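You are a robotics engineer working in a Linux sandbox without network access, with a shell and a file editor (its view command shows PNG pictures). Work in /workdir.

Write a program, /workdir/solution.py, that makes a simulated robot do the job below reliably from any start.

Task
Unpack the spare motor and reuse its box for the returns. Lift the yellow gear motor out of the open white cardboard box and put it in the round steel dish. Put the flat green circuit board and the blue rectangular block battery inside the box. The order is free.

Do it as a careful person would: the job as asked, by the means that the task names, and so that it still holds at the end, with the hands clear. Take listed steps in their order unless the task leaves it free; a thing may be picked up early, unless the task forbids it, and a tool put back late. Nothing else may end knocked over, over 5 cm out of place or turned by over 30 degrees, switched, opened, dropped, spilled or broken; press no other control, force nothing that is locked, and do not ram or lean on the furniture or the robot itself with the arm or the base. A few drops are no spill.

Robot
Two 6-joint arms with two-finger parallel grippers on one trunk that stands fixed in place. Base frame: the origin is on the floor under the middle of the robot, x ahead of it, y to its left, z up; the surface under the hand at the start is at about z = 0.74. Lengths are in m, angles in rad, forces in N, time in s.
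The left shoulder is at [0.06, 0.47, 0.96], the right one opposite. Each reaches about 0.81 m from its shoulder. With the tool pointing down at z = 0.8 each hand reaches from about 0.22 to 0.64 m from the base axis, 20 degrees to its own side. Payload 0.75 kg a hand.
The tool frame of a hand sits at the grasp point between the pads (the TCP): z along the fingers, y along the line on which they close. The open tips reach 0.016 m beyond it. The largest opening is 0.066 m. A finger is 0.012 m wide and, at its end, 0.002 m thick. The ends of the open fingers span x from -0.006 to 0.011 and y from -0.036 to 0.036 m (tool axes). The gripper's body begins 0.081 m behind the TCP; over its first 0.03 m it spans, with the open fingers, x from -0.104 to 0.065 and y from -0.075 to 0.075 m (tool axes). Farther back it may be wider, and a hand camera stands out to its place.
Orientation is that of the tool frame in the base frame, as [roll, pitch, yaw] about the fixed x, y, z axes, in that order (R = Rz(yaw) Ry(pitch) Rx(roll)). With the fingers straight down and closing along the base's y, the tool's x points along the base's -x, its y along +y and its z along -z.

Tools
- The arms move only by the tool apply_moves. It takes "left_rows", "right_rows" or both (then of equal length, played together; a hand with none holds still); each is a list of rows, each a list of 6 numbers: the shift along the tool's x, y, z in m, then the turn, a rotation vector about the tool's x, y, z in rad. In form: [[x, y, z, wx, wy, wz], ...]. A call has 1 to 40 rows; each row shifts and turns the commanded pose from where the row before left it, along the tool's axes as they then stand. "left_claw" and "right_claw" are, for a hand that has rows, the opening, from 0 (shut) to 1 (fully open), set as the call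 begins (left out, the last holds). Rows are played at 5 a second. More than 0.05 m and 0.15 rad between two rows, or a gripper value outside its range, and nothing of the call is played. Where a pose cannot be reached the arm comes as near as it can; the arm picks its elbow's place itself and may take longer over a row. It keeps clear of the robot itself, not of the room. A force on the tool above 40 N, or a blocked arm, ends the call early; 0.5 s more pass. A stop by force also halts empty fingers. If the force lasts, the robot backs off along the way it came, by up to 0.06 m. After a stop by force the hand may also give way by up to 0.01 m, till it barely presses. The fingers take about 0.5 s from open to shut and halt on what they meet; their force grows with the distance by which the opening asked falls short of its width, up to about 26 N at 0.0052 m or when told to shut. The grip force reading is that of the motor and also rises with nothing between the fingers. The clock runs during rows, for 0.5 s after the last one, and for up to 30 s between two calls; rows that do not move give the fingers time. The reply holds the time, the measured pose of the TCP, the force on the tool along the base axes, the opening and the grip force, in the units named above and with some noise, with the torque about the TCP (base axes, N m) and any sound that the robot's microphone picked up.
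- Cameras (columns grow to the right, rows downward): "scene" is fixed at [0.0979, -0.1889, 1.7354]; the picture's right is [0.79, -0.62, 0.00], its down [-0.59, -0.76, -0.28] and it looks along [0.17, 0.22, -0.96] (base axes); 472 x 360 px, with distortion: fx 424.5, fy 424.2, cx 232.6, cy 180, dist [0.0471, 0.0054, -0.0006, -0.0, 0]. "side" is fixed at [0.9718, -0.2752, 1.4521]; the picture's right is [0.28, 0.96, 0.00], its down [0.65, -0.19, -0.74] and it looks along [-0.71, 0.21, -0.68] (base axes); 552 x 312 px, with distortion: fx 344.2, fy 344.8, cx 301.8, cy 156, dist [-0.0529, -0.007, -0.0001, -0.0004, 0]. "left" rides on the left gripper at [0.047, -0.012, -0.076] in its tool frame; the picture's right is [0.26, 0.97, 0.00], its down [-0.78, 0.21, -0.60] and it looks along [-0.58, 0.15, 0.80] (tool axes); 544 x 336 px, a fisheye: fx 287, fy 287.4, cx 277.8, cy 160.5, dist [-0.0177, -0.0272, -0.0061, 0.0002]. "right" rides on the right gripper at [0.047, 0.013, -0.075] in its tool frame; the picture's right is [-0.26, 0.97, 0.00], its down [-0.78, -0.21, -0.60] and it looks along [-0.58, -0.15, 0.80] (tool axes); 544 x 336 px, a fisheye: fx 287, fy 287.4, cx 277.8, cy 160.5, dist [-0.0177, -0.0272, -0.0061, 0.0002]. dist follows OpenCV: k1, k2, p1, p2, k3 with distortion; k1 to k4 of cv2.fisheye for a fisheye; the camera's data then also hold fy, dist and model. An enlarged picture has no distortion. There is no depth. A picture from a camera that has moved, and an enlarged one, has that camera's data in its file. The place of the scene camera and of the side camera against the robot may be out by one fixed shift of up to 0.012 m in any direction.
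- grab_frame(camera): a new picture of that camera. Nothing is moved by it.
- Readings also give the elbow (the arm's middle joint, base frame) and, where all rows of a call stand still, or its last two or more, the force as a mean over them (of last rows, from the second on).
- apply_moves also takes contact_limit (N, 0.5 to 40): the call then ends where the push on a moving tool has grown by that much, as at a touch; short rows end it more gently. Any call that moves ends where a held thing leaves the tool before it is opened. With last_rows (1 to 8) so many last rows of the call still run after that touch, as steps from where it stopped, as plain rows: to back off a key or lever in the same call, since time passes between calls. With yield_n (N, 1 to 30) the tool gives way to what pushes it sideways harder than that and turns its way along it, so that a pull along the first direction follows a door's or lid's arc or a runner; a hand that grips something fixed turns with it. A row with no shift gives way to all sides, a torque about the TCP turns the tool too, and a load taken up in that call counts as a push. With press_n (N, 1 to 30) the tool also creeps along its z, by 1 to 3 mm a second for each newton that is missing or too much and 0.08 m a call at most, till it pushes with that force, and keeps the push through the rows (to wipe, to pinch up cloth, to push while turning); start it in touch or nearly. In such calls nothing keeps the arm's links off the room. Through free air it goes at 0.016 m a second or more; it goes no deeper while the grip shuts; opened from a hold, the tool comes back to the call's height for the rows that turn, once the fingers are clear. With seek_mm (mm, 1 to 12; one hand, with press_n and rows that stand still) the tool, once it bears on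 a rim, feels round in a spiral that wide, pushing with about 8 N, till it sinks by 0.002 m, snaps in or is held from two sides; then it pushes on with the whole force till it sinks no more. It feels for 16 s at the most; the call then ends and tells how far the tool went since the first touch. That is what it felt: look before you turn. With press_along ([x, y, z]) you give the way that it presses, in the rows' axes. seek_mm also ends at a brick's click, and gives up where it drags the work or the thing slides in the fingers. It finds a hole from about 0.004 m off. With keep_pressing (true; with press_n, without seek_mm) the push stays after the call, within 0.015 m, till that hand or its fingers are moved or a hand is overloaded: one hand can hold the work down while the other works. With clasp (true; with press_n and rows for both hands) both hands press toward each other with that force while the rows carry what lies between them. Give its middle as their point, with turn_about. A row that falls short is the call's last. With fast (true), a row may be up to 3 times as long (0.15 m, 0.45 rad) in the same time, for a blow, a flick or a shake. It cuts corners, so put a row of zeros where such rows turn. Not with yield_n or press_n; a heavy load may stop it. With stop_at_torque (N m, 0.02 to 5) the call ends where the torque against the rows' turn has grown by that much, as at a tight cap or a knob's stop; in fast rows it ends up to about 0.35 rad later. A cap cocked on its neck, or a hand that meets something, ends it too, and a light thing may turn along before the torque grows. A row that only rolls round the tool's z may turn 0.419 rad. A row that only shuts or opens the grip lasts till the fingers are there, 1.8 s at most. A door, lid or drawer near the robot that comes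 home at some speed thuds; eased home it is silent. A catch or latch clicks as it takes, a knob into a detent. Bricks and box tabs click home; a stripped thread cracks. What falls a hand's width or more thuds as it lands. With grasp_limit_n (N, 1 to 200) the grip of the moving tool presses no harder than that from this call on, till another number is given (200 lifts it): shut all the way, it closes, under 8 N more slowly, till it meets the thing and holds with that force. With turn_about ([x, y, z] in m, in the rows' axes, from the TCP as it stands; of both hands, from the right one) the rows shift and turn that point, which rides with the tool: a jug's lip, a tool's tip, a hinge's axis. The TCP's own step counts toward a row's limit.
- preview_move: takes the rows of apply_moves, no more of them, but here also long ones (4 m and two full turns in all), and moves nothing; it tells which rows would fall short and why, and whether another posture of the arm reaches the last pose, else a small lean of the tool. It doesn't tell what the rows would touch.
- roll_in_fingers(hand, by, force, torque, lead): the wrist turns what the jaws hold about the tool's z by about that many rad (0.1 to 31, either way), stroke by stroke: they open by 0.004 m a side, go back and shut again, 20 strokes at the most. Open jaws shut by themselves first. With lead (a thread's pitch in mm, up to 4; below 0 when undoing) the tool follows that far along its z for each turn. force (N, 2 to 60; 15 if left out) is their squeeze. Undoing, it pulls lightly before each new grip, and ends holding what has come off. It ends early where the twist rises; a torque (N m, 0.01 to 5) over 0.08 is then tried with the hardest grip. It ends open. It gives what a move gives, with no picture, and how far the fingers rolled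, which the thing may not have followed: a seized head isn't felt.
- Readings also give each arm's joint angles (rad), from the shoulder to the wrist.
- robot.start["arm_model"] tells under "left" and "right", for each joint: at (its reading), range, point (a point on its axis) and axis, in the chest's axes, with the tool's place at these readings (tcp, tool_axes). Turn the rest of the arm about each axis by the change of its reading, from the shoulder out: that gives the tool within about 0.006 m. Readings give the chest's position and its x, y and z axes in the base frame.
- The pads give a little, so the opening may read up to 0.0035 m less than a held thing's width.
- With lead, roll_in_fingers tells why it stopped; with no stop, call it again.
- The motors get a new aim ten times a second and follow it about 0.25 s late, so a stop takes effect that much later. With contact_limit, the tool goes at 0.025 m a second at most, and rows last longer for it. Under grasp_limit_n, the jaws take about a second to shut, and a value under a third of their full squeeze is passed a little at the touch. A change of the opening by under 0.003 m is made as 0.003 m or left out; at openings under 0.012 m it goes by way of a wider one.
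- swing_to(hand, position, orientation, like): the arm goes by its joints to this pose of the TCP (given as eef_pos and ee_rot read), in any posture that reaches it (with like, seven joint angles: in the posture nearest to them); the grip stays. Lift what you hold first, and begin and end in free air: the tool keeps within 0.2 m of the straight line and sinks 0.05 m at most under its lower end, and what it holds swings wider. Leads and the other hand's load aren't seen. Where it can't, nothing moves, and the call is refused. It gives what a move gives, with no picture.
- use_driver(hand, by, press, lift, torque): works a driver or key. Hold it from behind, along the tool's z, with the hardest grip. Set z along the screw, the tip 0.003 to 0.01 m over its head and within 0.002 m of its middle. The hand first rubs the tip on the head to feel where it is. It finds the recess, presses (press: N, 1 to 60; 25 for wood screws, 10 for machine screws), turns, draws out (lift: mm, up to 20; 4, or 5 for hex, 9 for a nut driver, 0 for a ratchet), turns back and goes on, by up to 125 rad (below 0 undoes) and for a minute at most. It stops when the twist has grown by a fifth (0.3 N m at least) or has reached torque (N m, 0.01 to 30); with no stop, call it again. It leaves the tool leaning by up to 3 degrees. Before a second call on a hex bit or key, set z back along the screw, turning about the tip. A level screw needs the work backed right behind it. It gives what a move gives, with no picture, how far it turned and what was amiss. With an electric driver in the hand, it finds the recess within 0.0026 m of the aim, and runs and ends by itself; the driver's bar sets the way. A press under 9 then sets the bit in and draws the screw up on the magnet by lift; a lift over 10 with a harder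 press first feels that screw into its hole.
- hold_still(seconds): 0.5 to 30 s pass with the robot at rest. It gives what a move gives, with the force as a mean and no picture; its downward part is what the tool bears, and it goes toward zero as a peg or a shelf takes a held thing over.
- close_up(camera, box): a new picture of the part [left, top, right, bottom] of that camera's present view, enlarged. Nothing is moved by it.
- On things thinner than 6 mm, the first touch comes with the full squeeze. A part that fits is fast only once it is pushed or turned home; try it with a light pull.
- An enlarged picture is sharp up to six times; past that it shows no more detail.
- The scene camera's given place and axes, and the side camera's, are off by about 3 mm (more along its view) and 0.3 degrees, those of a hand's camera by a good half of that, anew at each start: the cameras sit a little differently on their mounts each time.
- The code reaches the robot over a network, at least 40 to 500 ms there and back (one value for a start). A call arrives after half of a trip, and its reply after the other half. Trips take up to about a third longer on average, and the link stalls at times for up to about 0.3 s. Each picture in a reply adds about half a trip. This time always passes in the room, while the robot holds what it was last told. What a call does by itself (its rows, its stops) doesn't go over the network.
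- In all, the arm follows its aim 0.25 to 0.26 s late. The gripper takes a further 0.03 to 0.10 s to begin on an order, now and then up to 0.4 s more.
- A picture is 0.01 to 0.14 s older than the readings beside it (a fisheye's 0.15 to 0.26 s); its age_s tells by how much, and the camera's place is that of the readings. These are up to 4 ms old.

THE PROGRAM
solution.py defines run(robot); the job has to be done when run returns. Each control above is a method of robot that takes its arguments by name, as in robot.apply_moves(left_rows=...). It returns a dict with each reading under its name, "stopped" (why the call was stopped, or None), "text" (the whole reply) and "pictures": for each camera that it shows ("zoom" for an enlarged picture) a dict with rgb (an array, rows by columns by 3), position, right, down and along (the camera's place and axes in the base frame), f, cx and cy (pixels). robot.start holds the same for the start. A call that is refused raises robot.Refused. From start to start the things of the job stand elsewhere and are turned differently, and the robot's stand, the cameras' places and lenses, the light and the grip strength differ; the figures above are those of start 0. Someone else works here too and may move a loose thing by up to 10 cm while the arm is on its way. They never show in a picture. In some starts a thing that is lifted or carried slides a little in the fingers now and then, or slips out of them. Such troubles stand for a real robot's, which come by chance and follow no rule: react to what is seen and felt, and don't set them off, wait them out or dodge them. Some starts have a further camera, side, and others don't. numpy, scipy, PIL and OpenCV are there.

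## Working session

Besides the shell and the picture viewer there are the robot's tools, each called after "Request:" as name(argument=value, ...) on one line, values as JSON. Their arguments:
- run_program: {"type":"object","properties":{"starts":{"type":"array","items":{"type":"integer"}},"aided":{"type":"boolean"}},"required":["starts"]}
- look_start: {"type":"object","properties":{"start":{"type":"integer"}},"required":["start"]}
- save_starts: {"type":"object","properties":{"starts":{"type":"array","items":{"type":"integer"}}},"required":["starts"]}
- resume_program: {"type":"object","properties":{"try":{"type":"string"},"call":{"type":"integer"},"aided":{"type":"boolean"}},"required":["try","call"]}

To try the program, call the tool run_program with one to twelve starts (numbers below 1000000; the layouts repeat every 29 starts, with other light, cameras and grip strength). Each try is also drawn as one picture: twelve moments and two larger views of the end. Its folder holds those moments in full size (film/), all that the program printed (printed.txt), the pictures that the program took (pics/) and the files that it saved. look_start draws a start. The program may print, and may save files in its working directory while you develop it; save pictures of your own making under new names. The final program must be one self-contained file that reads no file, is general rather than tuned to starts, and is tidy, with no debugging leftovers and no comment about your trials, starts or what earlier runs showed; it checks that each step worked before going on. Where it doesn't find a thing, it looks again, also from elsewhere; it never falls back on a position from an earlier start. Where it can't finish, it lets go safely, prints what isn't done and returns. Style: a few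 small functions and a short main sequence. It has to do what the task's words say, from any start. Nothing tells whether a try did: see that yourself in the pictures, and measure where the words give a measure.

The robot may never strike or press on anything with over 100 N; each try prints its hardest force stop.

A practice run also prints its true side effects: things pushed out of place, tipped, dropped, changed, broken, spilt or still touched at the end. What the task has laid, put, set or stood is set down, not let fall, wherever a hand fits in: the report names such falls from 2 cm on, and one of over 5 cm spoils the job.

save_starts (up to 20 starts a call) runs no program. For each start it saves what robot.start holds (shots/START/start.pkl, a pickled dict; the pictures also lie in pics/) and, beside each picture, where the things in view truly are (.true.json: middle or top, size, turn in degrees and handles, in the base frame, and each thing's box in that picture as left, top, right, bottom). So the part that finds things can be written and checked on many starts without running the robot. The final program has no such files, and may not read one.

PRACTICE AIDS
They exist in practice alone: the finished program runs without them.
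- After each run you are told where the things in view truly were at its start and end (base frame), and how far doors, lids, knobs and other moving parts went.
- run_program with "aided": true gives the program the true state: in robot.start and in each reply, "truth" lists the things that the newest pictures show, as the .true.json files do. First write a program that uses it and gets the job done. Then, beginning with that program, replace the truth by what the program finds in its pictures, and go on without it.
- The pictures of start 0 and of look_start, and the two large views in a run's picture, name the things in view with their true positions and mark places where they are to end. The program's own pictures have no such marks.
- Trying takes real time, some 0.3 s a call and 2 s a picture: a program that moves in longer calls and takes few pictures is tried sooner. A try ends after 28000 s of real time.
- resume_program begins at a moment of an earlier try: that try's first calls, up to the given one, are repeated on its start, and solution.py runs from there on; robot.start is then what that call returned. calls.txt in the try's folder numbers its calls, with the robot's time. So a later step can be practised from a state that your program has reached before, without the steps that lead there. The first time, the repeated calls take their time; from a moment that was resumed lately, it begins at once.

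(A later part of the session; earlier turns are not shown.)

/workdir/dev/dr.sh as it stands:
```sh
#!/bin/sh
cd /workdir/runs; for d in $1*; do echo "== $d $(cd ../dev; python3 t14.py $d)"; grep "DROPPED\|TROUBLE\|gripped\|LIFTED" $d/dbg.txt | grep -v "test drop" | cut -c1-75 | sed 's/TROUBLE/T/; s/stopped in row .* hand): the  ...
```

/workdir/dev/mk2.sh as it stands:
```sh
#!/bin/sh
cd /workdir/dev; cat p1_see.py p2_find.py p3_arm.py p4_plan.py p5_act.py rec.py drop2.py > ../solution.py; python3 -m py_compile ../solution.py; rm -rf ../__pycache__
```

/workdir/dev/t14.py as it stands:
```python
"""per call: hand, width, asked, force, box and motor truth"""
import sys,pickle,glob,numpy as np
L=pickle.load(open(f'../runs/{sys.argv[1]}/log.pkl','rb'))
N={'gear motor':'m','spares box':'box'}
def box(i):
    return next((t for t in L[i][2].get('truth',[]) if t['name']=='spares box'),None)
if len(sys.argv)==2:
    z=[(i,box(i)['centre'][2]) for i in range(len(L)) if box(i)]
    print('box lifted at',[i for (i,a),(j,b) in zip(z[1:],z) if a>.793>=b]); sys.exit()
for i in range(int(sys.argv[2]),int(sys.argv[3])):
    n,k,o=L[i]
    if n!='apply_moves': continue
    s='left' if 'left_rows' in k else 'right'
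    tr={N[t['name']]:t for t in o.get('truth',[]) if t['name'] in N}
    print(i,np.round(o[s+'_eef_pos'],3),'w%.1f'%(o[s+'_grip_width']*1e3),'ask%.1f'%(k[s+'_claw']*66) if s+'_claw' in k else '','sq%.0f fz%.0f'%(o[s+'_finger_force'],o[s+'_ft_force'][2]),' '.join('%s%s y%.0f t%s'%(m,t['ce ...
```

Request:
run_program(starts=[80,60,64,78,82,84,70,71], aided=true)

```text
start 80: the program crashed; ended at 2 s after 1 calls; force stops 0; side effects: none; picture: runs/026_start80/film.png
truly, at the start (base frame, m): gear motor middle [0.294, 0.183, 0.766], turned -29.0 degrees; parts dish top [0.281, 0.455, 0.754], turned 102.0 degrees; blinker kit board middle [0.586, 0.193, 0.746], turned 92.0 degrees; spares box middle [0.293, 0.186, 0.788], turned -29.0 degrees; block battery middle [0.329, -0.162, 0.764], turned 135.0 degrees; red probe middle [0.428, 0.035, 0.745], turned -90.0 degrees; foam pad middle [0.293, 0.186, 0.748], turned -29.0 degrees; black probe middle [0.47, 0.035, 0.745], turned -90.0 degrees; green rechargeable cell middle [0.446, 0.15, 0.748], turned -90.0 degrees; orange rechargeable cell middle [0.461, 0.15, 0.748], turned -90.0 degrees; red test lead middle [0.44, -0.144, 0.746]; blue rechargeable cell middle [0.476, 0.15, 0.748], turned -90.0 degrees; black test lead plug middle [0.51, -0.13, 0.779], turned -90.0 degrees; cell tray middle [0.47, 0.15, 0.744], turned -90.0 degrees; black test lead middle [0.502, -0.078, 0.746]; purple rechargeable cell middle [0.491, 0.15, 0.748], turned -90.0 degrees
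truly, at the end (base frame, m): gear motor middle [0.294, 0.183, 0.766], turned -29.0 degrees; parts dish top [0.281, 0.455, 0.754], turned 102.0 degrees; blinker kit board middle [0.586, 0.193, 0.746], turned 92.0 degrees; spares box middle [0.293, 0.186, 0.788], turned -29.0 degrees; block battery middle [0.329, -0.162, 0.764], turned 135.0 degrees; red probe middle [0.428, 0.035, 0.745], turned -90.0 degrees; foam pad middle [0.293, 0.186, 0.748], turned -29.0 degrees; steel parts dish middle [0.281, 0.455, 0.761], turned 102.0 degrees; black probe middle [0.47, 0.035, 0.745], turned -90.0 degrees; green rechargeable cell middle [0.446, 0.15, 0.748], turned -90.0 degrees; orange rechargeable cell middle [0.461, 0.15, 0.748], turned -90.0 degrees; red test lead middle [0.44, -0.144, 0.746]; blue rechargeable cell middle [0.476, 0.15, 0.748], turned -90.0 degrees; black test lead plug middle [0.51, -0.13, 0.779], turned -90.0 degrees; cell tray middle [0.47, 0.15, 0.744], turned -90.0 degrees; black test lead middle [0.502, -0.078, 0.746]
Traceback (most recent call last):
  File "solution.py", line 1190, in run
    try: _run(_Rec(robot))
         ~~~~^^^^^^^^^^^^^
  File "solution.py", line 1218, in _run
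    work_on(bench, MOTOR, 13)
    ~~~~~~~^^^^^^^^^^^^^^^^^^
  File "solution.py", line 1141, in work_on
    trouble = attempt(bench, Bench.survey, thing)
  File "solution.py", line 1127, in attempt
    step(bench, *arguments)
    ~~~~^^^^^^^^^^^^^^^^^^^
  File "solution.py", line 1101, in survey
    self.make_way()
    ~~~~~~~~~~~~~^^
  File "solution.py", line 1086, in make_way
    arm.step(place, width=None if arm.load else 0.066)
    ~~~~~~~~^^^^^^^^^^^^^^^^^^^^^^^^^^^^^^^^^^^^^^^^^^
  File "solution.py", line 672, in step
    dbg('     ', len(_LOG) - 1, self.side, 'to', goal[:3, 3].round(3), 'miss', (twist_between(goal, self.pose) * ([1e3] * 3 + [57.3] * 3)).round(1), self.reading[self.side + '_ft_force'], self.width, round(self.stretch(goal), 3))  #D
    ~~~^^^^^^^^^^^^^^^^^^^^^^^^^^^^^^^^^^^^^^^^^^^^^^^^^^^^^^^^^^^^^^^^^^^^^^^^^^^^^^^^^^^^^^^^^^^^^^^^^^^^^^^^^^^^^^^^^^^^^^^^^^^^^^^^^^^^^^^^^^^^^^^^^^^^^^^^^^^^^^^^^^^^^^^^^^^^^^^^^^^^^^^^^^^^^^^^^^^^^^^^^^^^^^^^^^^^^^^^^^^^^^
  File "solution.py", line 1168, in dbg
    _F = _F or open('dbg.txt', 'w'); print(*a, file=_F); _F.flush()
                                     ~~~~~^^^^^^^^^^^^^
TypeError: <lambda>() got an unexpected keyword argument 'file'

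During handling of the above exception, another exception occurred:

Traceback (most recent call last):
  File "solution.py", line 1192, in run
    dbg('real time', round(_tm.time() - t), 'calls', len(_LOG)); _pk.dump(_LOG, open('log.pkl', 'wb'))
    ~~~^^^^^^^^^^^^^^^^^^^^^^^^^^^^^^^^^^^^^^^^^^^^^^^^^^^^^^^^
  File "solution.py", line 1168, in dbg
    _F = _F or open('dbg.txt', 'w'); print(*a, file=_F); _F.flush()
                                     ~~~~~^^^^^^^^^^^^^
TypeError: <lambda>() got an unexpected keyword argument 'file'

start 60: the program crashed; ended at 4 s after 1 calls; force stops 0; side effects: none; picture: runs/026_start60/film.png
truly, at the start (base frame, m): gear motor middle [0.358, -0.091, 0.766], turned 38.0 degrees; parts dish top [0.302, 0.16, 0.754], turned 164.0 degrees; blinker kit board middle [0.506, 0.026, 0.746], turned -163.0 degrees; spares box middle [0.355, -0.091, 0.788], turned 38.0 degrees; block battery middle [0.335, -0.269, 0.764], turned 24.0 degrees; steel parts dish middle [0.302, 0.16, 0.761], turned 164.0 degrees; soldering iron middle [0.506, 0.186, 0.78], turned -90.0 degrees; foam pad middle [0.355, -0.091, 0.748], turned 38.0 degrees; iron stand middle [0.505, 0.172, 0.763], turned -90.0 degrees; green rechargeable cell middle [0.496, -0.05, 0.748], turned -90.0 degrees; orange rechargeable cell middle [0.511, -0.05, 0.748], turned -90.0 degrees; blue rechargeable cell middle [0.526, -0.05, 0.748], turned -90.0 degrees; cell tray middle [0.52, -0.05, 0.744], turned -90.0 degrees; purple rechargeable cell middle [0.541, -0.05, 0.748], turned -90.0 degrees; tin of brass wool middle [0.59, 0.165, 0.755], turned -90.0 degrees; reel of solder middle [0.607, 0.1, 0.755], turned 150.0 degrees
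truly, at the end (base frame, m): gear motor middle [0.358, -0.091, 0.766], turned 38.0 degrees; parts dish top [0.302, 0.16, 0.754], turned 164.0 degrees; blinker kit board middle [0.506, 0.026, 0.746], turned -163.0 degrees; spares box middle [0.355, -0.091, 0.788], turned 38.0 degrees; block battery middle [0.335, -0.269, 0.764], turned 24.0 degrees; foam pad middle [0.355, -0.091, 0.748], turned 38.0 degrees; supply lead plug middle [0.513, 0.419, 0.768], turned -90.0 degrees; microfibre cloth middle [0.339, 0.708, 0.761], its own corners [[0.384, 0.811, 0.743], [0.42, 0.695, 0.743], [0.289, 0.578, 0.743], [0.339, 0.767, 0.804]], 28% lying open; nail brush middle [0.5, 0.57, 0.757], turned -80.0 degrees; LED lamp board middle [0.505, 0.4, 0.749], turned -90.0 degrees; red probe middle [0.478, -0.165, 0.745], turned -90.0 degrees
Traceback (most recent call last):
  File "solution.py", line 1190, in run
    try: _run(_Rec(robot))
         ~~~~^^^^^^^^^^^^^
  File "solution.py", line 1218, in _run
    work_on(bench, MOTOR, 13)
    ~~~~~~~^^^^^^^^^^^^^^^^^^
  File "solution.py", line 1141, in work_on
    trouble = attempt(bench, Bench.survey, thing)
  File "solution.py", line 1127, in attempt
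    step(bench, *arguments)
    ~~~~^^^^^^^^^^^^^^^^^^^
  File "solution.py", line 1101, in survey
    self.make_way()
    ~~~~~~~~~~~~~^^
  File "solution.py", line 1086, in make_way
    arm.step(place, width=None if arm.load else 0.066)
    ~~~~~~~~^^^^^^^^^^^^^^^^^^^^^^^^^^^^^^^^^^^^^^^^^^
  File "solution.py", line 672, in step
    dbg('     ', len(_LOG) - 1, self.side, 'to', goal[:3, 3].round(3), 'miss', (twist_between(goal, self.pose) * ([1e3] * 3 + [57.3] * 3)).round(1), self.reading[self.side + '_ft_force'], self.width, round(self.stretch(goal), 3))  #D
    ~~~^^^^^^^^^^^^^^^^^^^^^^^^^^^^^^^^^^^^^^^^^^^^^^^^^^^^^^^^^^^^^^^^^^^^^^^^^^^^^^^^^^^^^^^^^^^^^^^^^^^^^^^^^^^^^^^^^^^^^^^^^^^^^^^^^^^^^^^^^^^^^^^^^^^^^^^^^^^^^^^^^^^^^^^^^^^^^^^^^^^^^^^^^^^^^^^^^^^^^^^^^^^^^^^^^^^^^^^^^^^^^^
  File "solution.py", line 1168, in dbg
    _F = _F or open('dbg.txt', 'w'); print(*a, file=_F); _F.flush()
                                     ~~~~~^^^^^^^^^^^^^
TypeError: <lambda>() got an unexpected keyword argument 'file'

During handling of the above exception, another exception occurred:

Traceback (most recent call last):
  File "solution.py", line 1192, in run
    dbg('real time', round(_tm.time() - t), 'calls', len(_LOG)); _pk.dump(_LOG, open('log.pkl', 'wb'))
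    ~~~^^^^^^^^^^^^^^^^^^^^^^^^^^^^^^^^^^^^^^^^^^^^^^^^^^^^^^^^
  File "solution.py", line 1168, in dbg
    _F = _F or open('dbg.txt', 'w'); print(*a, file=_F); _F.flush()
                                     ~~~~~^^^^^^^^^^^^^
TypeError: <lambda>() got an unexpected keyword argument 'file'

start 64: the program crashed; ended at 4 s after 1 calls; force stops 0; side effects: none; picture: runs/026_start64/film.png
truly, at the start (base frame, m): gear motor middle [0.322, 0.033, 0.766], turned 44.0 degrees; parts dish top [0.311, 0.296, 0.754], turned -173.0 degrees; blinker kit board middle [0.612, 0.154, 0.746], turned 154.0 degrees; spares box middle [0.319, 0.033, 0.788], turned 44.0 degrees; block battery middle [0.357, -0.151, 0.764], turned 153.0 degrees; motor axle middle [0.345, 0.027, 0.763], turned to -0.0 degrees (shut 0.0, open 360.0); steel parts dish middle [0.311, 0.296, 0.761], turned -173.0 degrees; foam pad middle [0.319, 0.033, 0.748], turned 44.0 degrees; soldering iron middle [0.506, 0.336, 0.78], turned -90.0 degrees; green rechargeable cell middle [0.496, 0.1, 0.748], turned -90.0 degrees; orange rechargeable cell middle [0.511, 0.1, 0.748], turned -90.0 degrees; blue rechargeable cell middle [0.526, 0.1, 0.748], turned -90.0 degrees; iron stand middle [0.505, 0.322, 0.763], turned -90.0 degrees; cell tray middle [0.52, 0.1, 0.744], turned -90.0 degrees; purple rechargeable cell middle [0.541, 0.1, 0.748], turned -90.0 degrees; red probe middle [0.478, -0.015, 0.745], turned -90.0 degrees
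truly, at the end (base frame, m): gear motor middle [0.322, 0.033, 0.766], turned 44.0 degrees; parts dish top [0.311, 0.296, 0.754], turned -173.0 degrees; blinker kit board middle [0.612, 0.154, 0.746], turned 154.0 degrees; spares box middle [0.319, 0.033, 0.788], turned 44.0 degrees; block battery middle [0.357, -0.151, 0.764], turned 153.0 degrees; motor axle middle [0.345, 0.027, 0.763], turned to -0.0 degrees (shut 0.0, open 360.0); foam pad middle [0.319, 0.033, 0.748], turned 44.0 degrees; red probe middle [0.478, -0.015, 0.745], turned -90.0 degrees; steel parts dish middle [0.311, 0.296, 0.761], turned -173.0 degrees; black probe middle [0.52, -0.015, 0.745], turned -90.0 degrees; red test lead middle [0.49, -0.194, 0.746]; spares box lid middle [0.33, -0.3, 0.744], turned -90.0 degrees; green rechargeable cell middle [0.496, 0.1, 0.748], turned -90.0 degrees; black test lead plug middle [0.56, -0.18, 0.779], turned -90.0 degrees; orange rechargeable cell middle [0.511, 0.1, 0.748], turned -90.0 degrees; black test lead middle [0.552, -0.128, 0.746]
truly, parts that move: motor axle turns from 0 (shut) to 360 (open) degrees: -0 at the start, -0 to -0 on the way, -0 at the end
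Traceback (most recent call last):
  File "solution.py", line 1190, in run
    try: _run(_Rec(robot))
         ~~~~^^^^^^^^^^^^^
  File "solution.py", line 1218, in _run
    work_on(bench, MOTOR, 13)
    ~~~~~~~^^^^^^^^^^^^^^^^^^
  File "solution.py", line 1141, in work_on
    trouble = attempt(bench, Bench.survey, thing)
  File "solution.py", line 1127, in attempt
    step(bench, *arguments)
    ~~~~^^^^^^^^^^^^^^^^^^^
  File "solution.py", line 1101, in survey
    self.make_way()
    ~~~~~~~~~~~~~^^
  File "solution.py", line 1086, in make_way
    arm.step(place, width=None if arm.load else 0.066)
    ~~~~~~~~^^^^^^^^^^^^^^^^^^^^^^^^^^^^^^^^^^^^^^^^^^
  File "solution.py", line 672, in step
    dbg('     ', len(_LOG) - 1, self.side, 'to', goal[:3, 3].round(3), 'miss', (twist_between(goal, self.pose) * ([1e3] * 3 + [57.3] * 3)).round(1), self.reading[self.side + '_ft_force'], self.width, round(self.stretch(goal), 3))  #D
    ~~~^^^^^^^^^^^^^^^^^^^^^^^^^^^^^^^^^^^^^^^^^^^^^^^^^^^^^^^^^^^^^^^^^^^^^^^^^^^^^^^^^^^^^^^^^^^^^^^^^^^^^^^^^^^^^^^^^^^^^^^^^^^^^^^^^^^^^^^^^^^^^^^^^^^^^^^^^^^^^^^^^^^^^^^^^^^^^^^^^^^^^^^^^^^^^^^^^^^^^^^^^^^^^^^^^^^^^^^^^^^^^^
  File "solution.py", line 1168, in dbg
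    _F = _F or open('dbg.txt', 'w'); print(*a, file=_F); _F.flush()
                                     ~~~~~^^^^^^^^^^^^^
TypeError: <lambda>() got an unexpected keyword argument 'file'

During handling of the above exception, another exception occurred:

Traceback (most recent call last):
  File "solution.py", line 1192, in run
    dbg('real time', round(_tm.time() - t), 'calls', len(_LOG)); _pk.dump(_LOG, open('log.pkl', 'wb'))
    ~~~^^^^^^^^^^^^^^^^^^^^^^^^^^^^^^^^^^^^^^^^^^^^^^^^^^^^^^^^
  File "solution.py", line 1168, in dbg
    _F = _F or open('dbg.txt', 'w'); print(*a, file=_F); _F.flush()
                                     ~~~~~^^^^^^^^^^^^^
TypeError: <lambda>() got an unexpected keyword argument 'file'

start 78: the program crashed; ended at 4 s after 1 calls; force stops 0; side effects: none; picture: runs/026_start78/film.png
truly, at the start (base frame, m): gear motor middle [0.343, -0.172, 0.766], turned -78.0 degrees; parts dish top [0.268, 0.07, 0.754], turned 175.0 degrees; blinker kit board middle [0.574, -0.058, 0.746], turned 28.0 degrees; spares box middle [0.345, -0.169, 0.788], turned -78.0 degrees; block battery middle [0.288, -0.282, 0.764], turned 130.0 degrees; steel parts dish middle [0.268, 0.07, 0.761], turned 175.0 degrees; soldering iron middle [0.456, 0.136, 0.78], turned -90.0 degrees; iron stand middle [0.455, 0.122, 0.763], turned -90.0 degrees; green rechargeable cell middle [0.446, -0.1, 0.748], turned -90.0 degrees; foam pad middle [0.345, -0.169, 0.748], turned -78.0 degrees; orange rechargeable cell middle [0.461, -0.1, 0.748], turned -90.0 degrees; blue rechargeable cell middle [0.476, -0.1, 0.748], turned -90.0 degrees; cell tray middle [0.47, -0.1, 0.744], turned -90.0 degrees; purple rechargeable cell middle [0.491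, -0.1, 0.748], turned -90.0 degrees; tin of brass wool middle [0.54, 0.115, 0.755], turned -90.0 degrees; reel of solder middle [0.557, 0.05, 0.755], turned 150.0 degrees
truly, at the end (base frame, m): gear motor middle [0.343, -0.172, 0.766], turned -78.0 degrees; parts dish top [0.268, 0.07, 0.754], turned 175.0 degrees; blinker kit board middle [0.574, -0.058, 0.746], turned 28.0 degrees; spares box middle [0.345, -0.169, 0.788], turned -78.0 degrees; block battery middle [0.288, -0.282, 0.764], turned 130.0 degrees; microfibre cloth middle [0.289, 0.658, 0.761], its own corners [[0.334, 0.761, 0.743], [0.37, 0.645, 0.743], [0.239, 0.528, 0.743], [0.289, 0.717, 0.804]], 28% lying open; nail brush middle [0.45, 0.52, 0.757], turned -80.0 degrees; supply lead plug middle [0.463, 0.369, 0.768], turned -90.0 degrees; LED lamp board middle [0.455, 0.35, 0.749], turned -90.0 degrees; foam pad middle [0.345, -0.169, 0.748], turned -78.0 degrees; red probe middle [0.428, -0.215, 0.745], turned -90.0 degrees; cross screwdriver middle [0.525, 0.5, 0.755], turned -86.0 degrees; black test lead plug middle [0.51, -0.38, 0.779], turned -90.0 degrees; black probe middle [0.47, -0.215, 0.745], turned -90.0 degrees; red test lead plug middle [0.51, -0.41, 0.779], turned -90.0 degrees; red test lead middle [0.44, -0.394, 0.746]
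Traceback (most recent call last):
  File "solution.py", line 1190, in run
    try: _run(_Rec(robot))
         ~~~~^^^^^^^^^^^^^
  File "solution.py", line 1218, in _run
    work_on(bench, MOTOR, 13)
    ~~~~~~~^^^^^^^^^^^^^^^^^^
  File "solution.py", line 1141, in work_on
    trouble = attempt(bench, Bench.survey, thing)
  File "solution.py", line 1127, in attempt
    step(bench, *arguments)
    ~~~~^^^^^^^^^^^^^^^^^^^
  File "solution.py", line 1101, in survey
    self.make_way()
    ~~~~~~~~~~~~~^^
  File "solution.py", line 1086, in make_way
    arm.step(place, width=None if arm.load else 0.066)
    ~~~~~~~~^^^^^^^^^^^^^^^^^^^^^^^^^^^^^^^^^^^^^^^^^^
  File "solution.py", line 672, in step
    dbg('     ', len(_LOG) - 1, self.side, 'to', goal[:3, 3].round(3), 'miss', (twist_between(goal, self.pose) * ([1e3] * 3 + [57.3] * 3)).round(1), self.reading[self.side + '_ft_force'], self.width, round(self.stretch(goal), 3))  #D
    ~~~^^^^^^^^^^^^^^^^^^^^^^^^^^^^^^^^^^^^^^^^^^^^^^^^^^^^^^^^^^^^^^^^^^^^^^^^^^^^^^^^^^^^^^^^^^^^^^^^^^^^^^^^^^^^^^^^^^^^^^^^^^^^^^^^^^^^^^^^^^^^^^^^^^^^^^^^^^^^^^^^^^^^^^^^^^^^^^^^^^^^^^^^^^^^^^^^^^^^^^^^^^^^^^^^^^^^^^^^^^^^^^
  File "solution.py", line 1168, in dbg
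    _F = _F or open('dbg.txt', 'w'); print(*a, file=_F); _F.flush()
                                     ~~~~~^^^^^^^^^^^^^
TypeError: <lambda>() got an unexpected keyword argument 'file'

During handling of the above exception, another exception occurred:

Traceback (most recent call last):
  File "solution.py", line 1192, in run
    dbg('real time', round(_tm.time() - t), 'calls', len(_LOG)); _pk.dump(_LOG, open('log.pkl', 'wb'))
    ~~~^^^^^^^^^^^^^^^^^^^^^^^^^^^^^^^^^^^^^^^^^^^^^^^^^^^^^^^^
  File "solution.py", line 1168, in dbg
    _F = _F or open('dbg.txt', 'w'); print(*a, file=_F); _F.flush()
                                     ~~~~~^^^^^^^^^^^^^
TypeError: <lambda>() got an unexpected keyword argument 'file'

start 82: the program crashed; ended at 4 s after 1 calls; force stops 0; side effects: none; picture: runs/026_start82/film.png
truly, at the start (base frame, m): gear motor middle [0.274, -0.102, 0.766], turned -170.0 degrees; parts dish top [0.352, 0.117, 0.754], turned -23.0 degrees; blinker kit board middle [0.605, -0.173, 0.746], turned 175.0 degrees; spares box middle [0.277, -0.104, 0.788], turned -170.0 degrees; block battery middle [0.318, -0.372, 0.764], turned -49.0 degrees; motor axle middle [0.258, -0.085, 0.763], turned to -0.0 degrees (shut 0.0, open 360.0); foam pad middle [0.277, -0.104, 0.748], turned -170.0 degrees; steel parts dish middle [0.352, 0.117, 0.761], turned -23.0 degrees; soldering iron middle [0.506, 0.036, 0.78], turned -90.0 degrees; iron stand middle [0.505, 0.022, 0.763], turned -90.0 degrees; green rechargeable cell middle [0.496, -0.2, 0.748], turned -90.0 degrees; tin of brass wool middle [0.59, 0.015, 0.755], turned -90.0 degrees; orange rechargeable cell middle [0.511, -0.2, 0.748], turned -90.0 degrees; blue rechargeable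 cell middle [0.526, -0.2, 0.748], turned -90.0 degrees; cell tray middle [0.52, -0.2, 0.744], turned -90.0 degrees; iron cord middle [0.583, 0.125, 0.751]
truly, at the end (base frame, m): gear motor middle [0.274, -0.102, 0.766], turned -170.0 degrees; parts dish top [0.352, 0.117, 0.754], turned -23.0 degrees; blinker kit board middle [0.605, -0.173, 0.746], turned 175.0 degrees; spares box middle [0.277, -0.104, 0.788], turned -170.0 degrees; block battery middle [0.318, -0.372, 0.764], turned -49.0 degrees; microfibre cloth middle [0.339, 0.558, 0.761], its own corners [[0.384, 0.661, 0.743], [0.42, 0.545, 0.743], [0.289, 0.428, 0.743], [0.339, 0.617, 0.804]], 28% lying open; nail brush middle [0.5, 0.42, 0.757], turned -80.0 degrees; motor axle middle [0.258, -0.085, 0.763], turned to -0.0 degrees (shut 0.0, open 360.0); foam pad middle [0.277, -0.104, 0.748], turned -170.0 degrees; red probe middle [0.478, -0.315, 0.745], turned -90.0 degrees
truly, parts that move: motor axle turns from 0 (shut) to 360 (open) degrees: -0 at the start, -0 to -0 on the way, -0 at the end
Traceback (most recent call last):
  File "solution.py", line 1190, in run
    try: _run(_Rec(robot))
         ~~~~^^^^^^^^^^^^^
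  File "solution.py", line 1218, in _run
    work_on(bench, MOTOR, 13)
    ~~~~~~~^^^^^^^^^^^^^^^^^^
  File "solution.py", line 1141, in work_on
    trouble = attempt(bench, Bench.survey, thing)
  File "solution.py", line 1127, in attempt
    step(bench, *arguments)
    ~~~~^^^^^^^^^^^^^^^^^^^
  File "solution.py", line 1101, in survey
    self.make_way()
    ~~~~~~~~~~~~~^^
  File "solution.py", line 1086, in make_way
    arm.step(place, width=None if arm.load else 0.066)
    ~~~~~~~~^^^^^^^^^^^^^^^^^^^^^^^^^^^^^^^^^^^^^^^^^^
  File "solution.py", line 672, in step
    dbg('     ', len(_LOG) - 1, self.side, 'to', goal[:3, 3].round(3), 'miss', (twist_between(goal, self.pose) * ([1e3] * 3 + [57.3] * 3)).round(1), self.reading[self.side + '_ft_force'], self.width, round(self.stretch(goal), 3))  #D
    ~~~^^^^^^^^^^^^^^^^^^^^^^^^^^^^^^^^^^^^^^^^^^^^^^^^^^^^^^^^^^^^^^^^^^^^^^^^^^^^^^^^^^^^^^^^^^^^^^^^^^^^^^^^^^^^^^^^^^^^^^^^^^^^^^^^^^^^^^^^^^^^^^^^^^^^^^^^^^^^^^^^^^^^^^^^^^^^^^^^^^^^^^^^^^^^^^^^^^^^^^^^^^^^^^^^^^^^^^^^^^^^^^
  File "solution.py", line 1168, in dbg
    _F = _F or open('dbg.txt', 'w'); print(*a, file=_F); _F.flush()
                                     ~~~~~^^^^^^^^^^^^^
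TypeError: <lambda>() got an unexpected keyword argument 'file'

During handling of the above exception, another exception occurred:

Traceback (most recent call last):
  File "solution.py", line 1192, in run
    dbg('real time', round(_tm.time() - t), 'calls', len(_LOG)); _pk.dump(_LOG, open('log.pkl', 'wb'))
    ~~~^^^^^^^^^^^^^^^^^^^^^^^^^^^^^^^^^^^^^^^^^^^^^^^^^^^^^^^^
  File "solution.py", line 1168, in dbg
    _F = _F or open('dbg.txt', 'w'); print(*a, file=_F); _F.flush()
                                     ~~~~~^^^^^^^^^^^^^
TypeError: <lambda>() got an unexpected keyword argument 'file'

start 84: the program crashed; ended at 4 s after 1 calls; force stops 0; side effects: none; picture: runs/026_start84/film.png
truly, at the start (base frame, m): gear motor middle [0.339, -0.055, 0.766], turned 70.0 degrees; parts dish top [0.285, 0.129, 0.754], turned 131.0 degrees; blinker kit board middle [0.52, -0.035, 0.746], turned -90.0 degrees; spares box middle [0.336, -0.057, 0.788], turned 70.0 degrees; block battery middle [0.226, -0.278, 0.764], turned -116.0 degrees; red probe middle [0.428, -0.215, 0.745], turned -90.0 degrees; black probe middle [0.47, -0.215, 0.745], turned -90.0 degrees; green rechargeable cell middle [0.446, -0.1, 0.748], turned -90.0 degrees; foam pad middle [0.336, -0.057, 0.748], turned 70.0 degrees; orange rechargeable cell middle [0.461, -0.1, 0.748], turned -90.0 degrees; blue rechargeable cell middle [0.476, -0.1, 0.748], turned -90.0 degrees; black test lead plug middle [0.51, -0.38, 0.779], turned -90.0 degrees; cell tray middle [0.47, -0.1, 0.744], turned -90.0 degrees; steel parts dish middle [0.285, 0.129, 0.761], turned 131.0 degrees; black test lead middle [0.502, -0.328, 0.746]; purple rechargeable cell middle [0.491, -0.1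, 0.748], turned -90.0 degrees
truly, at the end (base frame, m): gear motor middle [0.339, -0.055, 0.766], turned 70.0 degrees; parts dish top [0.285, 0.129, 0.754], turned 131.0 degrees; blinker kit board middle [0.52, -0.035, 0.746], turned -90.0 degrees; spares box middle [0.336, -0.057, 0.788], turned 70.0 degrees; block battery middle [0.226, -0.278, 0.764], turned -116.0 degrees; red probe middle [0.428, -0.215, 0.745], turned -90.0 degrees; black probe middle [0.47, -0.215, 0.745], turned -90.0 degrees; green rechargeable cell middle [0.446, -0.1, 0.748], turned -90.0 degrees; foam pad middle [0.336, -0.057, 0.748], turned 70.0 degrees; orange rechargeable cell middle [0.461, -0.1, 0.748], turned -90.0 degrees; blue rechargeable cell middle [0.476, -0.1, 0.748], turned -90.0 degrees; black test lead plug middle [0.51, -0.38, 0.779], turned -90.0 degrees; cell tray middle [0.47, -0.1, 0.744], turned -90.0 degrees; black test lead middle [0.502, -0.328, 0.746]; purple rechargeable cell middle [0.491, -0.1, 0.748], turned -90.0 degrees; red test lead middle [0.44, -0.394, 0.746]
Traceback (most recent call last):
  File "solution.py", line 1190, in run
    try: _run(_Rec(robot))
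         ~~~~^^^^^^^^^^^^^
  File "solution.py", line 1218, in _run
    work_on(bench, MOTOR, 13)
    ~~~~~~~^^^^^^^^^^^^^^^^^^
  File "solution.py", line 1141, in work_on
    trouble = attempt(bench, Bench.survey, thing)
  File "solution.py", line 1127, in attempt
    step(bench, *arguments)
    ~~~~^^^^^^^^^^^^^^^^^^^
  File "solution.py", line 1101, in survey
    self.make_way()
    ~~~~~~~~~~~~~^^
  File "solution.py", line 1086, in make_way
    arm.step(place, width=None if arm.load else 0.066)
    ~~~~~~~~^^^^^^^^^^^^^^^^^^^^^^^^^^^^^^^^^^^^^^^^^^
  File "solution.py", line 672, in step
    dbg('     ', len(_LOG) - 1, self.side, 'to', goal[:3, 3].round(3), 'miss', (twist_between(goal, self.pose) * ([1e3] * 3 + [57.3] * 3)).round(1), self.reading[self.side + '_ft_force'], self.width, round(self.stretch(goal), 3))  #D
    ~~~^^^^^^^^^^^^^^^^^^^^^^^^^^^^^^^^^^^^^^^^^^^^^^^^^^^^^^^^^^^^^^^^^^^^^^^^^^^^^^^^^^^^^^^^^^^^^^^^^^^^^^^^^^^^^^^^^^^^^^^^^^^^^^^^^^^^^^^^^^^^^^^^^^^^^^^^^^^^^^^^^^^^^^^^^^^^^^^^^^^^^^^^^^^^^^^^^^^^^^^^^^^^^^^^^^^^^^^^^^^^^^
  File "solution.py", line 1168, in dbg
    _F = _F or open('dbg.txt', 'w'); print(*a, file=_F); _F.flush()
                                     ~~~~~^^^^^^^^^^^^^
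TypeError: <lambda>() got an unexpected keyword argument 'file'

During handling of the above exception, another exception occurred:

Traceback (most recent call last):
  File "solution.py", line 1192, in run
    dbg('real time', round(_tm.time() - t), 'calls', len(_LOG)); _pk.dump(_LOG, open('log.pkl', 'wb'))
    ~~~^^^^^^^^^^^^^^^^^^^^^^^^^^^^^^^^^^^^^^^^^^^^^^^^^^^^^^^^
  File "solution.py", line 1168, in dbg
    _F = _F or open('dbg.txt', 'w'); print(*a, file=_F); _F.flush()
                                     ~~~~~^^^^^^^^^^^^^
TypeError: <lambda>() got an unexpected keyword argument 'file'

start 70: the program crashed; ended at 4 s after 1 calls; force stops 0; side effects: none; picture: runs/026_start70/film.png
truly, at the start (base frame, m): gear motor middle [0.416, -0.079, 0.766], turned 107.0 degrees; parts dish top [0.544, 0.141, 0.754], turned 98.0 degrees; blinker kit board middle [0.636, -0.281, 0.746], turned 118.0 degrees; spares box middle [0.414, -0.082, 0.788], turned 107.0 degrees; block battery middle [0.218, -0.228, 0.764], turned 128.0 degrees; red probe middle [0.398, -0.278, 0.745], turned -135.0 degrees; foam pad middle [0.414, -0.082, 0.748], turned 107.0 degrees; black probe middle [0.428, -0.308, 0.745], turned -135.0 degrees; green rechargeable cell middle [0.492, -0.209, 0.748], turned -135.0 degrees; orange rechargeable cell middle [0.502, -0.22, 0.748], turned -135.0 degrees; blue rechargeable cell middle [0.513, -0.23, 0.748], turned -135.0 degrees; cell tray middle [0.509, -0.226, 0.744], turned -135.0 degrees; purple rechargeable cell middle [0.524, -0.241, 0.748], turned -135.0 degrees; black test lead plug middle [0.34, -0.453, 0.779], turned -135.0 degrees; red test lead middle [0.28, -0.413, 0.746]; black test lead middle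 [0.37, -0.41, 0.746]
truly, at the end (base frame, m): gear motor middle [0.416, -0.079, 0.766], turned 107.0 degrees; parts dish top [0.544, 0.141, 0.754], turned 98.0 degrees; blinker kit board middle [0.636, -0.281, 0.746], turned 118.0 degrees; spares box middle [0.414, -0.082, 0.788], turned 107.0 degrees; block battery middle [0.218, -0.228, 0.764], turned 128.0 degrees; red probe middle [0.398, -0.278, 0.745], turned -135.0 degrees; foam pad middle [0.414, -0.082, 0.748], turned 107.0 degrees; black probe middle [0.428, -0.308, 0.745], turned -135.0 degrees; green rechargeable cell middle [0.492, -0.209, 0.748], turned -135.0 degrees; orange rechargeable cell middle [0.502, -0.22, 0.748], turned -135.0 degrees; blue rechargeable cell middle [0.513, -0.23, 0.748], turned -135.0 degrees; cell tray middle [0.509, -0.226, 0.744], turned -135.0 degrees; purple rechargeable cell middle [0.524, -0.241, 0.748], turned -135.0 degrees; black test lead plug middle [0.34, -0.453, 0.779], turned -135.0 degrees; red test lead middle [0.28, -0.413, 0.746]; black test lead middle [0.37, -0.41, 0.746]
Traceback (most recent call last):
  File "solution.py", line 1190, in run
    try: _run(_Rec(robot))
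         ~~~~^^^^^^^^^^^^^
  File "solution.py", line 1218, in _run
    work_on(bench, MOTOR, 13)
    ~~~~~~~^^^^^^^^^^^^^^^^^^
  File "solution.py", line 1141, in work_on
    trouble = attempt(bench, Bench.survey, thing)
  File "solution.py", line 1127, in attempt
    step(bench, *arguments)
    ~~~~^^^^^^^^^^^^^^^^^^^
  File "solution.py", line 1101, in survey
    self.make_way()
    ~~~~~~~~~~~~~^^
  File "solution.py", line 1086, in make_way
    arm.step(place, width=None if arm.load else 0.066)
    ~~~~~~~~^^^^^^^^^^^^^^^^^^^^^^^^^^^^^^^^^^^^^^^^^^
  File "solution.py", line 672, in step
    dbg('     ', len(_LOG) - 1, self.side, 'to', goal[:3, 3].round(3), 'miss', (twist_between(goal, self.pose) * ([1e3] * 3 + [57.3] * 3)).round(1), self.reading[self.side + '_ft_force'], self.width, round(self.stretch(goal), 3))  #D
    ~~~^^^^^^^^^^^^^^^^^^^^^^^^^^^^^^^^^^^^^^^^^^^^^^^^^^^^^^^^^^^^^^^^^^^^^^^^^^^^^^^^^^^^^^^^^^^^^^^^^^^^^^^^^^^^^^^^^^^^^^^^^^^^^^^^^^^^^^^^^^^^^^^^^^^^^^^^^^^^^^^^^^^^^^^^^^^^^^^^^^^^^^^^^^^^^^^^^^^^^^^^^^^^^^^^^^^^^^^^^^^^^^
  File "solution.py", line 1168, in dbg
    _F = _F or open('dbg.txt', 'w'); print(*a, file=_F); _F.flush()
                                     ~~~~~^^^^^^^^^^^^^
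TypeError: <lambda>() got an unexpected keyword argument 'file'

During handling of the above exception, another exception occurred:

Traceback (most recent call last):
  File "solution.py", line 1192, in run
    dbg('real time', round(_tm.time() - t), 'calls', len(_LOG)); _pk.dump(_LOG, open('log.pkl', 'wb'))
    ~~~^^^^^^^^^^^^^^^^^^^^^^^^^^^^^^^^^^^^^^^^^^^^^^^^^^^^^^^^
  File "solution.py", line 1168, in dbg
    _F = _F or open('dbg.txt', 'w'); print(*a, file=_F); _F.flush()
                                     ~~~~~^^^^^^^^^^^^^
TypeError: <lambda>() got an unexpected keyword argument 'file'

start 71: the program crashed; ended at 4 s after 1 calls; force stops 0; side effects: none; picture: runs/026_start71/film.png
truly, at the start (base frame, m): gear motor middle [0.324, -0.092, 0.766], turned -45.0 degrees; parts dish top [0.282, 0.227, 0.754], turned 9.0 degrees; blinker kit board middle [0.456, -0.023, 0.746], turned 19.0 degrees; spares box middle [0.324, -0.089, 0.788], turned -45.0 degrees; block battery middle [0.233, -0.187, 0.764], turned 36.0 degrees; soldering iron middle [0.456, 0.136, 0.78], turned -90.0 degrees; steel parts dish middle [0.282, 0.227, 0.761], turned 9.0 degrees; foam pad middle [0.324, -0.089, 0.748], turned -45.0 degrees; iron stand middle [0.455, 0.122, 0.763], turned -90.0 degrees; green rechargeable cell middle [0.446, -0.1, 0.748], turned -90.0 degrees; red probe middle [0.428, -0.215, 0.745], turned -90.0 degrees; orange rechargeable cell middle [0.461, -0.1, 0.748], turned -90.0 degrees; tin of brass wool middle [0.54, 0.115, 0.755], turned -90.0 degrees; blue rechargeable cell middle [0.476, -0.1, 0.748], turned -90.0 degrees; cell tray middle [0.47, -0.1, 0.744], turned -90.0 degrees; black probe middle [0.47, -0.215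, 0.745], turned -90.0 degrees
truly, at the end (base frame, m): gear motor middle [0.324, -0.092, 0.766], turned -45.0 degrees; parts dish top [0.282, 0.227, 0.754], turned 9.0 degrees; blinker kit board middle [0.456, -0.023, 0.746], turned 19.0 degrees; spares box middle [0.324, -0.089, 0.788], turned -45.0 degrees; block battery middle [0.233, -0.187, 0.764], turned 36.0 degrees; microfibre cloth middle [0.289, 0.658, 0.761], its own corners [[0.334, 0.761, 0.743], [0.37, 0.645, 0.743], [0.239, 0.528, 0.743], [0.289, 0.717, 0.804]], 28% lying open; nail brush middle [0.45, 0.52, 0.757], turned -80.0 degrees; supply lead plug middle [0.463, 0.369, 0.768], turned -90.0 degrees; foam pad middle [0.324, -0.089, 0.748], turned -45.0 degrees; steel parts dish middle [0.282, 0.227, 0.761], turned 9.0 degrees; LED lamp board middle [0.455, 0.35, 0.749], turned -90.0 degrees; red probe middle [0.428, -0.215, 0.745], turned -90.0 degrees; green rechargeable cell middle [0.446, -0.1, 0.748], turned -90.0 degrees; black probe middle [0.47, -0.215, 0.745], turned -90.0 degrees; orange rechargeable cell middle [0.461, -0.1, 0.748], turned -90.0 degrees; cross screwdriver middle [0.525, 0.5, 0.755], turned -86.0 degrees
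Traceback (most recent call last):
  File "solution.py", line 1190, in run
    try: _run(_Rec(robot))
         ~~~~^^^^^^^^^^^^^
  File "solution.py", line 1218, in _run
    work_on(bench, MOTOR, 13)
    ~~~~~~~^^^^^^^^^^^^^^^^^^
  File "solution.py", line 1141, in work_on
    trouble = attempt(bench, Bench.survey, thing)
  File "solution.py", line 1127, in attempt
    step(bench, *arguments)
    ~~~~^^^^^^^^^^^^^^^^^^^
  File "solution.py", line 1101, in survey
    self.make_way()
    ~~~~~~~~~~~~~^^
  File "solution.py", line 1086, in make_way
    arm.step(place, width=None if arm.load else 0.066)
    ~~~~~~~~^^^^^^^^^^^^^^^^^^^^^^^^^^^^^^^^^^^^^^^^^^
  File "solution.py", line 672, in step
    dbg('     ', len(_LOG) - 1, self.side, 'to', goal[:3, 3].round(3), 'miss', (twist_between(goal, self.pose) * ([1e3] * 3 + [57.3] * 3)).round(1), self.reading[self.side + '_ft_force'], self.width, round(self.stretch(goal), 3))  #D
    ~~~^^^^^^^^^^^^^^^^^^^^^^^^^^^^^^^^^^^^^^^^^^^^^^^^^^^^^^^^^^^^^^^^^^^^^^^^^^^^^^^^^^^^^^^^^^^^^^^^^^^^^^^^^^^^^^^^^^^^^^^^^^^^^^^^^^^^^^^^^^^^^^^^^^^^^^^^^^^^^^^^^^^^^^^^^^^^^^^^^^^^^^^^^^^^^^^^^^^^^^^^^^^^^^^^^^^^^^^^^^^^^^
  File "solution.py", line 1168, in dbg
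    _F = _F or open('dbg.txt', 'w'); print(*a, file=_F); _F.flush()
                                     ~~~~~^^^^^^^^^^^^^
TypeError: <lambda>() got an unexpected keyword argument 'file'

During handling of the above exception, another exception occurred:

Traceback (most recent call last):
  File "solution.py", line 1192, in run
    dbg('real time', round(_tm.time() - t), 'calls', len(_LOG)); _pk.dump(_LOG, open('log.pkl', 'wb'))
    ~~~^^^^^^^^^^^^^^^^^^^^^^^^^^^^^^^^^^^^^^^^^^^^^^^^^^^^^^^^
  File "solution.py", line 1168, in dbg
    _F = _F or open('dbg.txt', 'w'); print(*a, file=_F); _F.flush()
                                     ~~~~~^^^^^^^^^^^^^
TypeError: <lambda>() got an unexpected keyword argument 'file'
```

```bash
cd /workdir/dev; sed -i '/^print = lambda/d' drop2.py; ./mk2.sh; rm -rf ../runs/026_*
```

```text
(no output)
```

Request:
run_program(starts=[60], aided=true)

```text
start 60: the program ran to its end; ended at 649 s after 447 calls; force stops 0; side effects: spares box was pushed out of place; picture: runs/027_start60/film.png
truly, at the start (base frame, m): gear motor middle [0.358, -0.091, 0.766], turned 38.0 degrees; parts dish top [0.302, 0.16, 0.754], turned 164.0 degrees; blinker kit board middle [0.506, 0.026, 0.746], turned -163.0 degrees; spares box middle [0.355, -0.091, 0.788], turned 38.0 degrees; block battery middle [0.335, -0.269, 0.764], turned 24.0 degrees; steel parts dish middle [0.302, 0.16, 0.761], turned 164.0 degrees; soldering iron middle [0.506, 0.186, 0.78], turned -90.0 degrees; foam pad middle [0.355, -0.091, 0.748], turned 38.0 degrees; iron stand middle [0.505, 0.172, 0.763], turned -90.0 degrees; green rechargeable cell middle [0.496, -0.05, 0.748], turned -90.0 degrees; orange rechargeable cell middle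 [0.511, -0.05, 0.748], turned -90.0 degrees; blue rechargeable cell middle [0.526, -0.05, 0.748], turned -90.0 degrees; cell tray middle [0.52, -0.05, 0.744], turned -90.0 degrees; purple rechargeable cell middle [0.541, -0.05, 0.748], turned -90.0 degrees; tin of brass wool middle [0.59, 0.165, 0.755], turned -90.0 degrees; reel of solder middle [0.607, 0.1, 0.755], turned 150.0 degrees
truly, at the end (base frame, m): gear motor middle [0.277, -0.147, 0.754], turned -160.0 degrees; parts dish top [0.302, 0.16, 0.754], turned 164.0 degrees; blinker kit board middle [0.506, 0.026, 0.746], turned -163.0 degrees; spares box middle [0.312, -0.132, 0.788], turned 31.0 degrees; block battery middle [0.335, -0.269, 0.764], turned 24.0 degrees; spares box lid middle [0.33, -0.45, 0.744], turned -90.0 degrees; microfibre cloth middle [0.339, 0.708, 0.761], its own corners [[0.384, 0.811, 0.743], [0.42, 0.695, 0.743], [0.289, 0.578, 0.743], [0.339, 0.767, 0.804]], 28% lying open; supply lead plug middle [0.513, 0.419, 0.768], turned -90.0 degrees; nail brush middle [0.5, 0.57, 0.757], turned -80.0 degrees; LED lamp board middle [0.505, 0.4, 0.749], turned -90.0 degrees; red test lead middle [0.49, -0.344, 0.746]; red test lead plug middle [0.56, -0.36, 0.779], turned -90.0 degrees
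truly, parts that move: voltage dial turns from 0 (shut) to 270 (open) degrees: 0 at the start, 0 to 0 on the way, 0 at the end; meter dial turns from 0 (shut) to 270 (open) degrees: 0 at the start, 0 to 0 on the way, 0 at the end; motor axle turns from 0 (shut) to 360 (open) degrees: -0 at the start, -0 to -0 on the way, 0 at the end
Trouble: test drop.
Trouble: the motor lies otherwise than it did.
Trouble: the fingers missed the motor.
Trouble: test drop.
Trouble: test drop.
Trouble: the fingers missed the motor.
Trouble: the fingers missed the motor.
Trouble: the fingers missed the motor.
Trouble: the fingers missed the motor.
Trouble: the fingers missed the motor.
Trouble: the fingers missed the motor.
Trouble: the fingers missed the motor.
Trouble: the fingers missed the motor.
```

```bash
cd /workdir/dev; ./dr.sh 027; awk '/DROPPED/{c++} c==3' ../runs/027_start60/dbg.txt | grep -B2 "gripped" | cut -c1-110 | head -12;  awk '/DROPPED/{c++} c==3' ../runs/027_start60/dbg.txt | grep "ways\|  grasp\|err motor" | head -8 | cut -c1-120
```

```text
== 027_start60 box lifted at []
g 0.0212;UP0;
  DROP along -20 across -14 z 0.765 askew -54 tilt 21;T 62 moved;g 0.0055;T 92 miss;g 0.0212;UP1;
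  DROP along 17 across -5 z 0.766 askew -88 tilt 0;g 0.0212;UP2;
  DROP along -27 across -7 z 0.754 askew 32 tilt 0;g 0.0057;T 200 miss;g 0.0;T 236 miss;g 0.0;T 269 miss;g 0.0;T 303 miss;g 0.0;T 340 miss;g 0.0;T 373 miss;g 0.0053;T 406 miss;g 0.0;T 441 miss;
      197 right to [ 0.352 -0.119  0.776] miss [-1.  -0.2 -0.1  0.2 -0.2 -0.2] [3.2, 3.2, 6.8] 0.05 0.503
  call 198 stopped in row 3 (right hand): the force on the tool changed by as much as was asked; the commanded
  gripped motor 0.0057
--
      233 right to [ 0.339 -0.132  0.777] miss [ 4.3  2.7  7.2  0.8 -1.1 -0.2] [16.8, 14.2, 25.4] 0.0485 0.504
  call 234 stopped in row 1 (right hand): the force on the tool changed by as much as was asked; the commanded
  gripped motor 0.0
--
      266 right to [ 0.332 -0.128  0.776] miss [ 2.3  2.4  5.1  0.7 -0.7 -0. ] [5.4, 6.3, 10.8] 0.0493 0.499
  call 267 stopped in row 3 (right hand): the force on the tool changed by as much as was asked; the commanded
  gripped motor 0.0
--
      err motor [11.1 -5.6] 4 true [0.34, -0.117, 0.754] -112.0 0
ways motor [((8.2), 'right', 0), ((8.2), 'right', 0), ((11.1), 'right', 0), ((13.6), 'right', 0), ((19.8), 'left', 0), (
      err motor [11.  -6.2] -3 true [0.34, -0.117, 0.754] -112.0 0
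  grasp 4.6 [ 0.0004 -0.0042  0.0177]
      err motor [10.5 -6.2] -1 true [0.34, -0.117, 0.754] -112.0 0
  grasp 4.2 [ 0.0003 -0.0041  0.0176]
      err motor [  9.9 -17. ] 3 true [0.322, -0.119, 0.754] -151.0 0
ways motor [((14.0), 'right', 0), ((17.1), 'right', 0), ((22.1), 'left', 0)]
```

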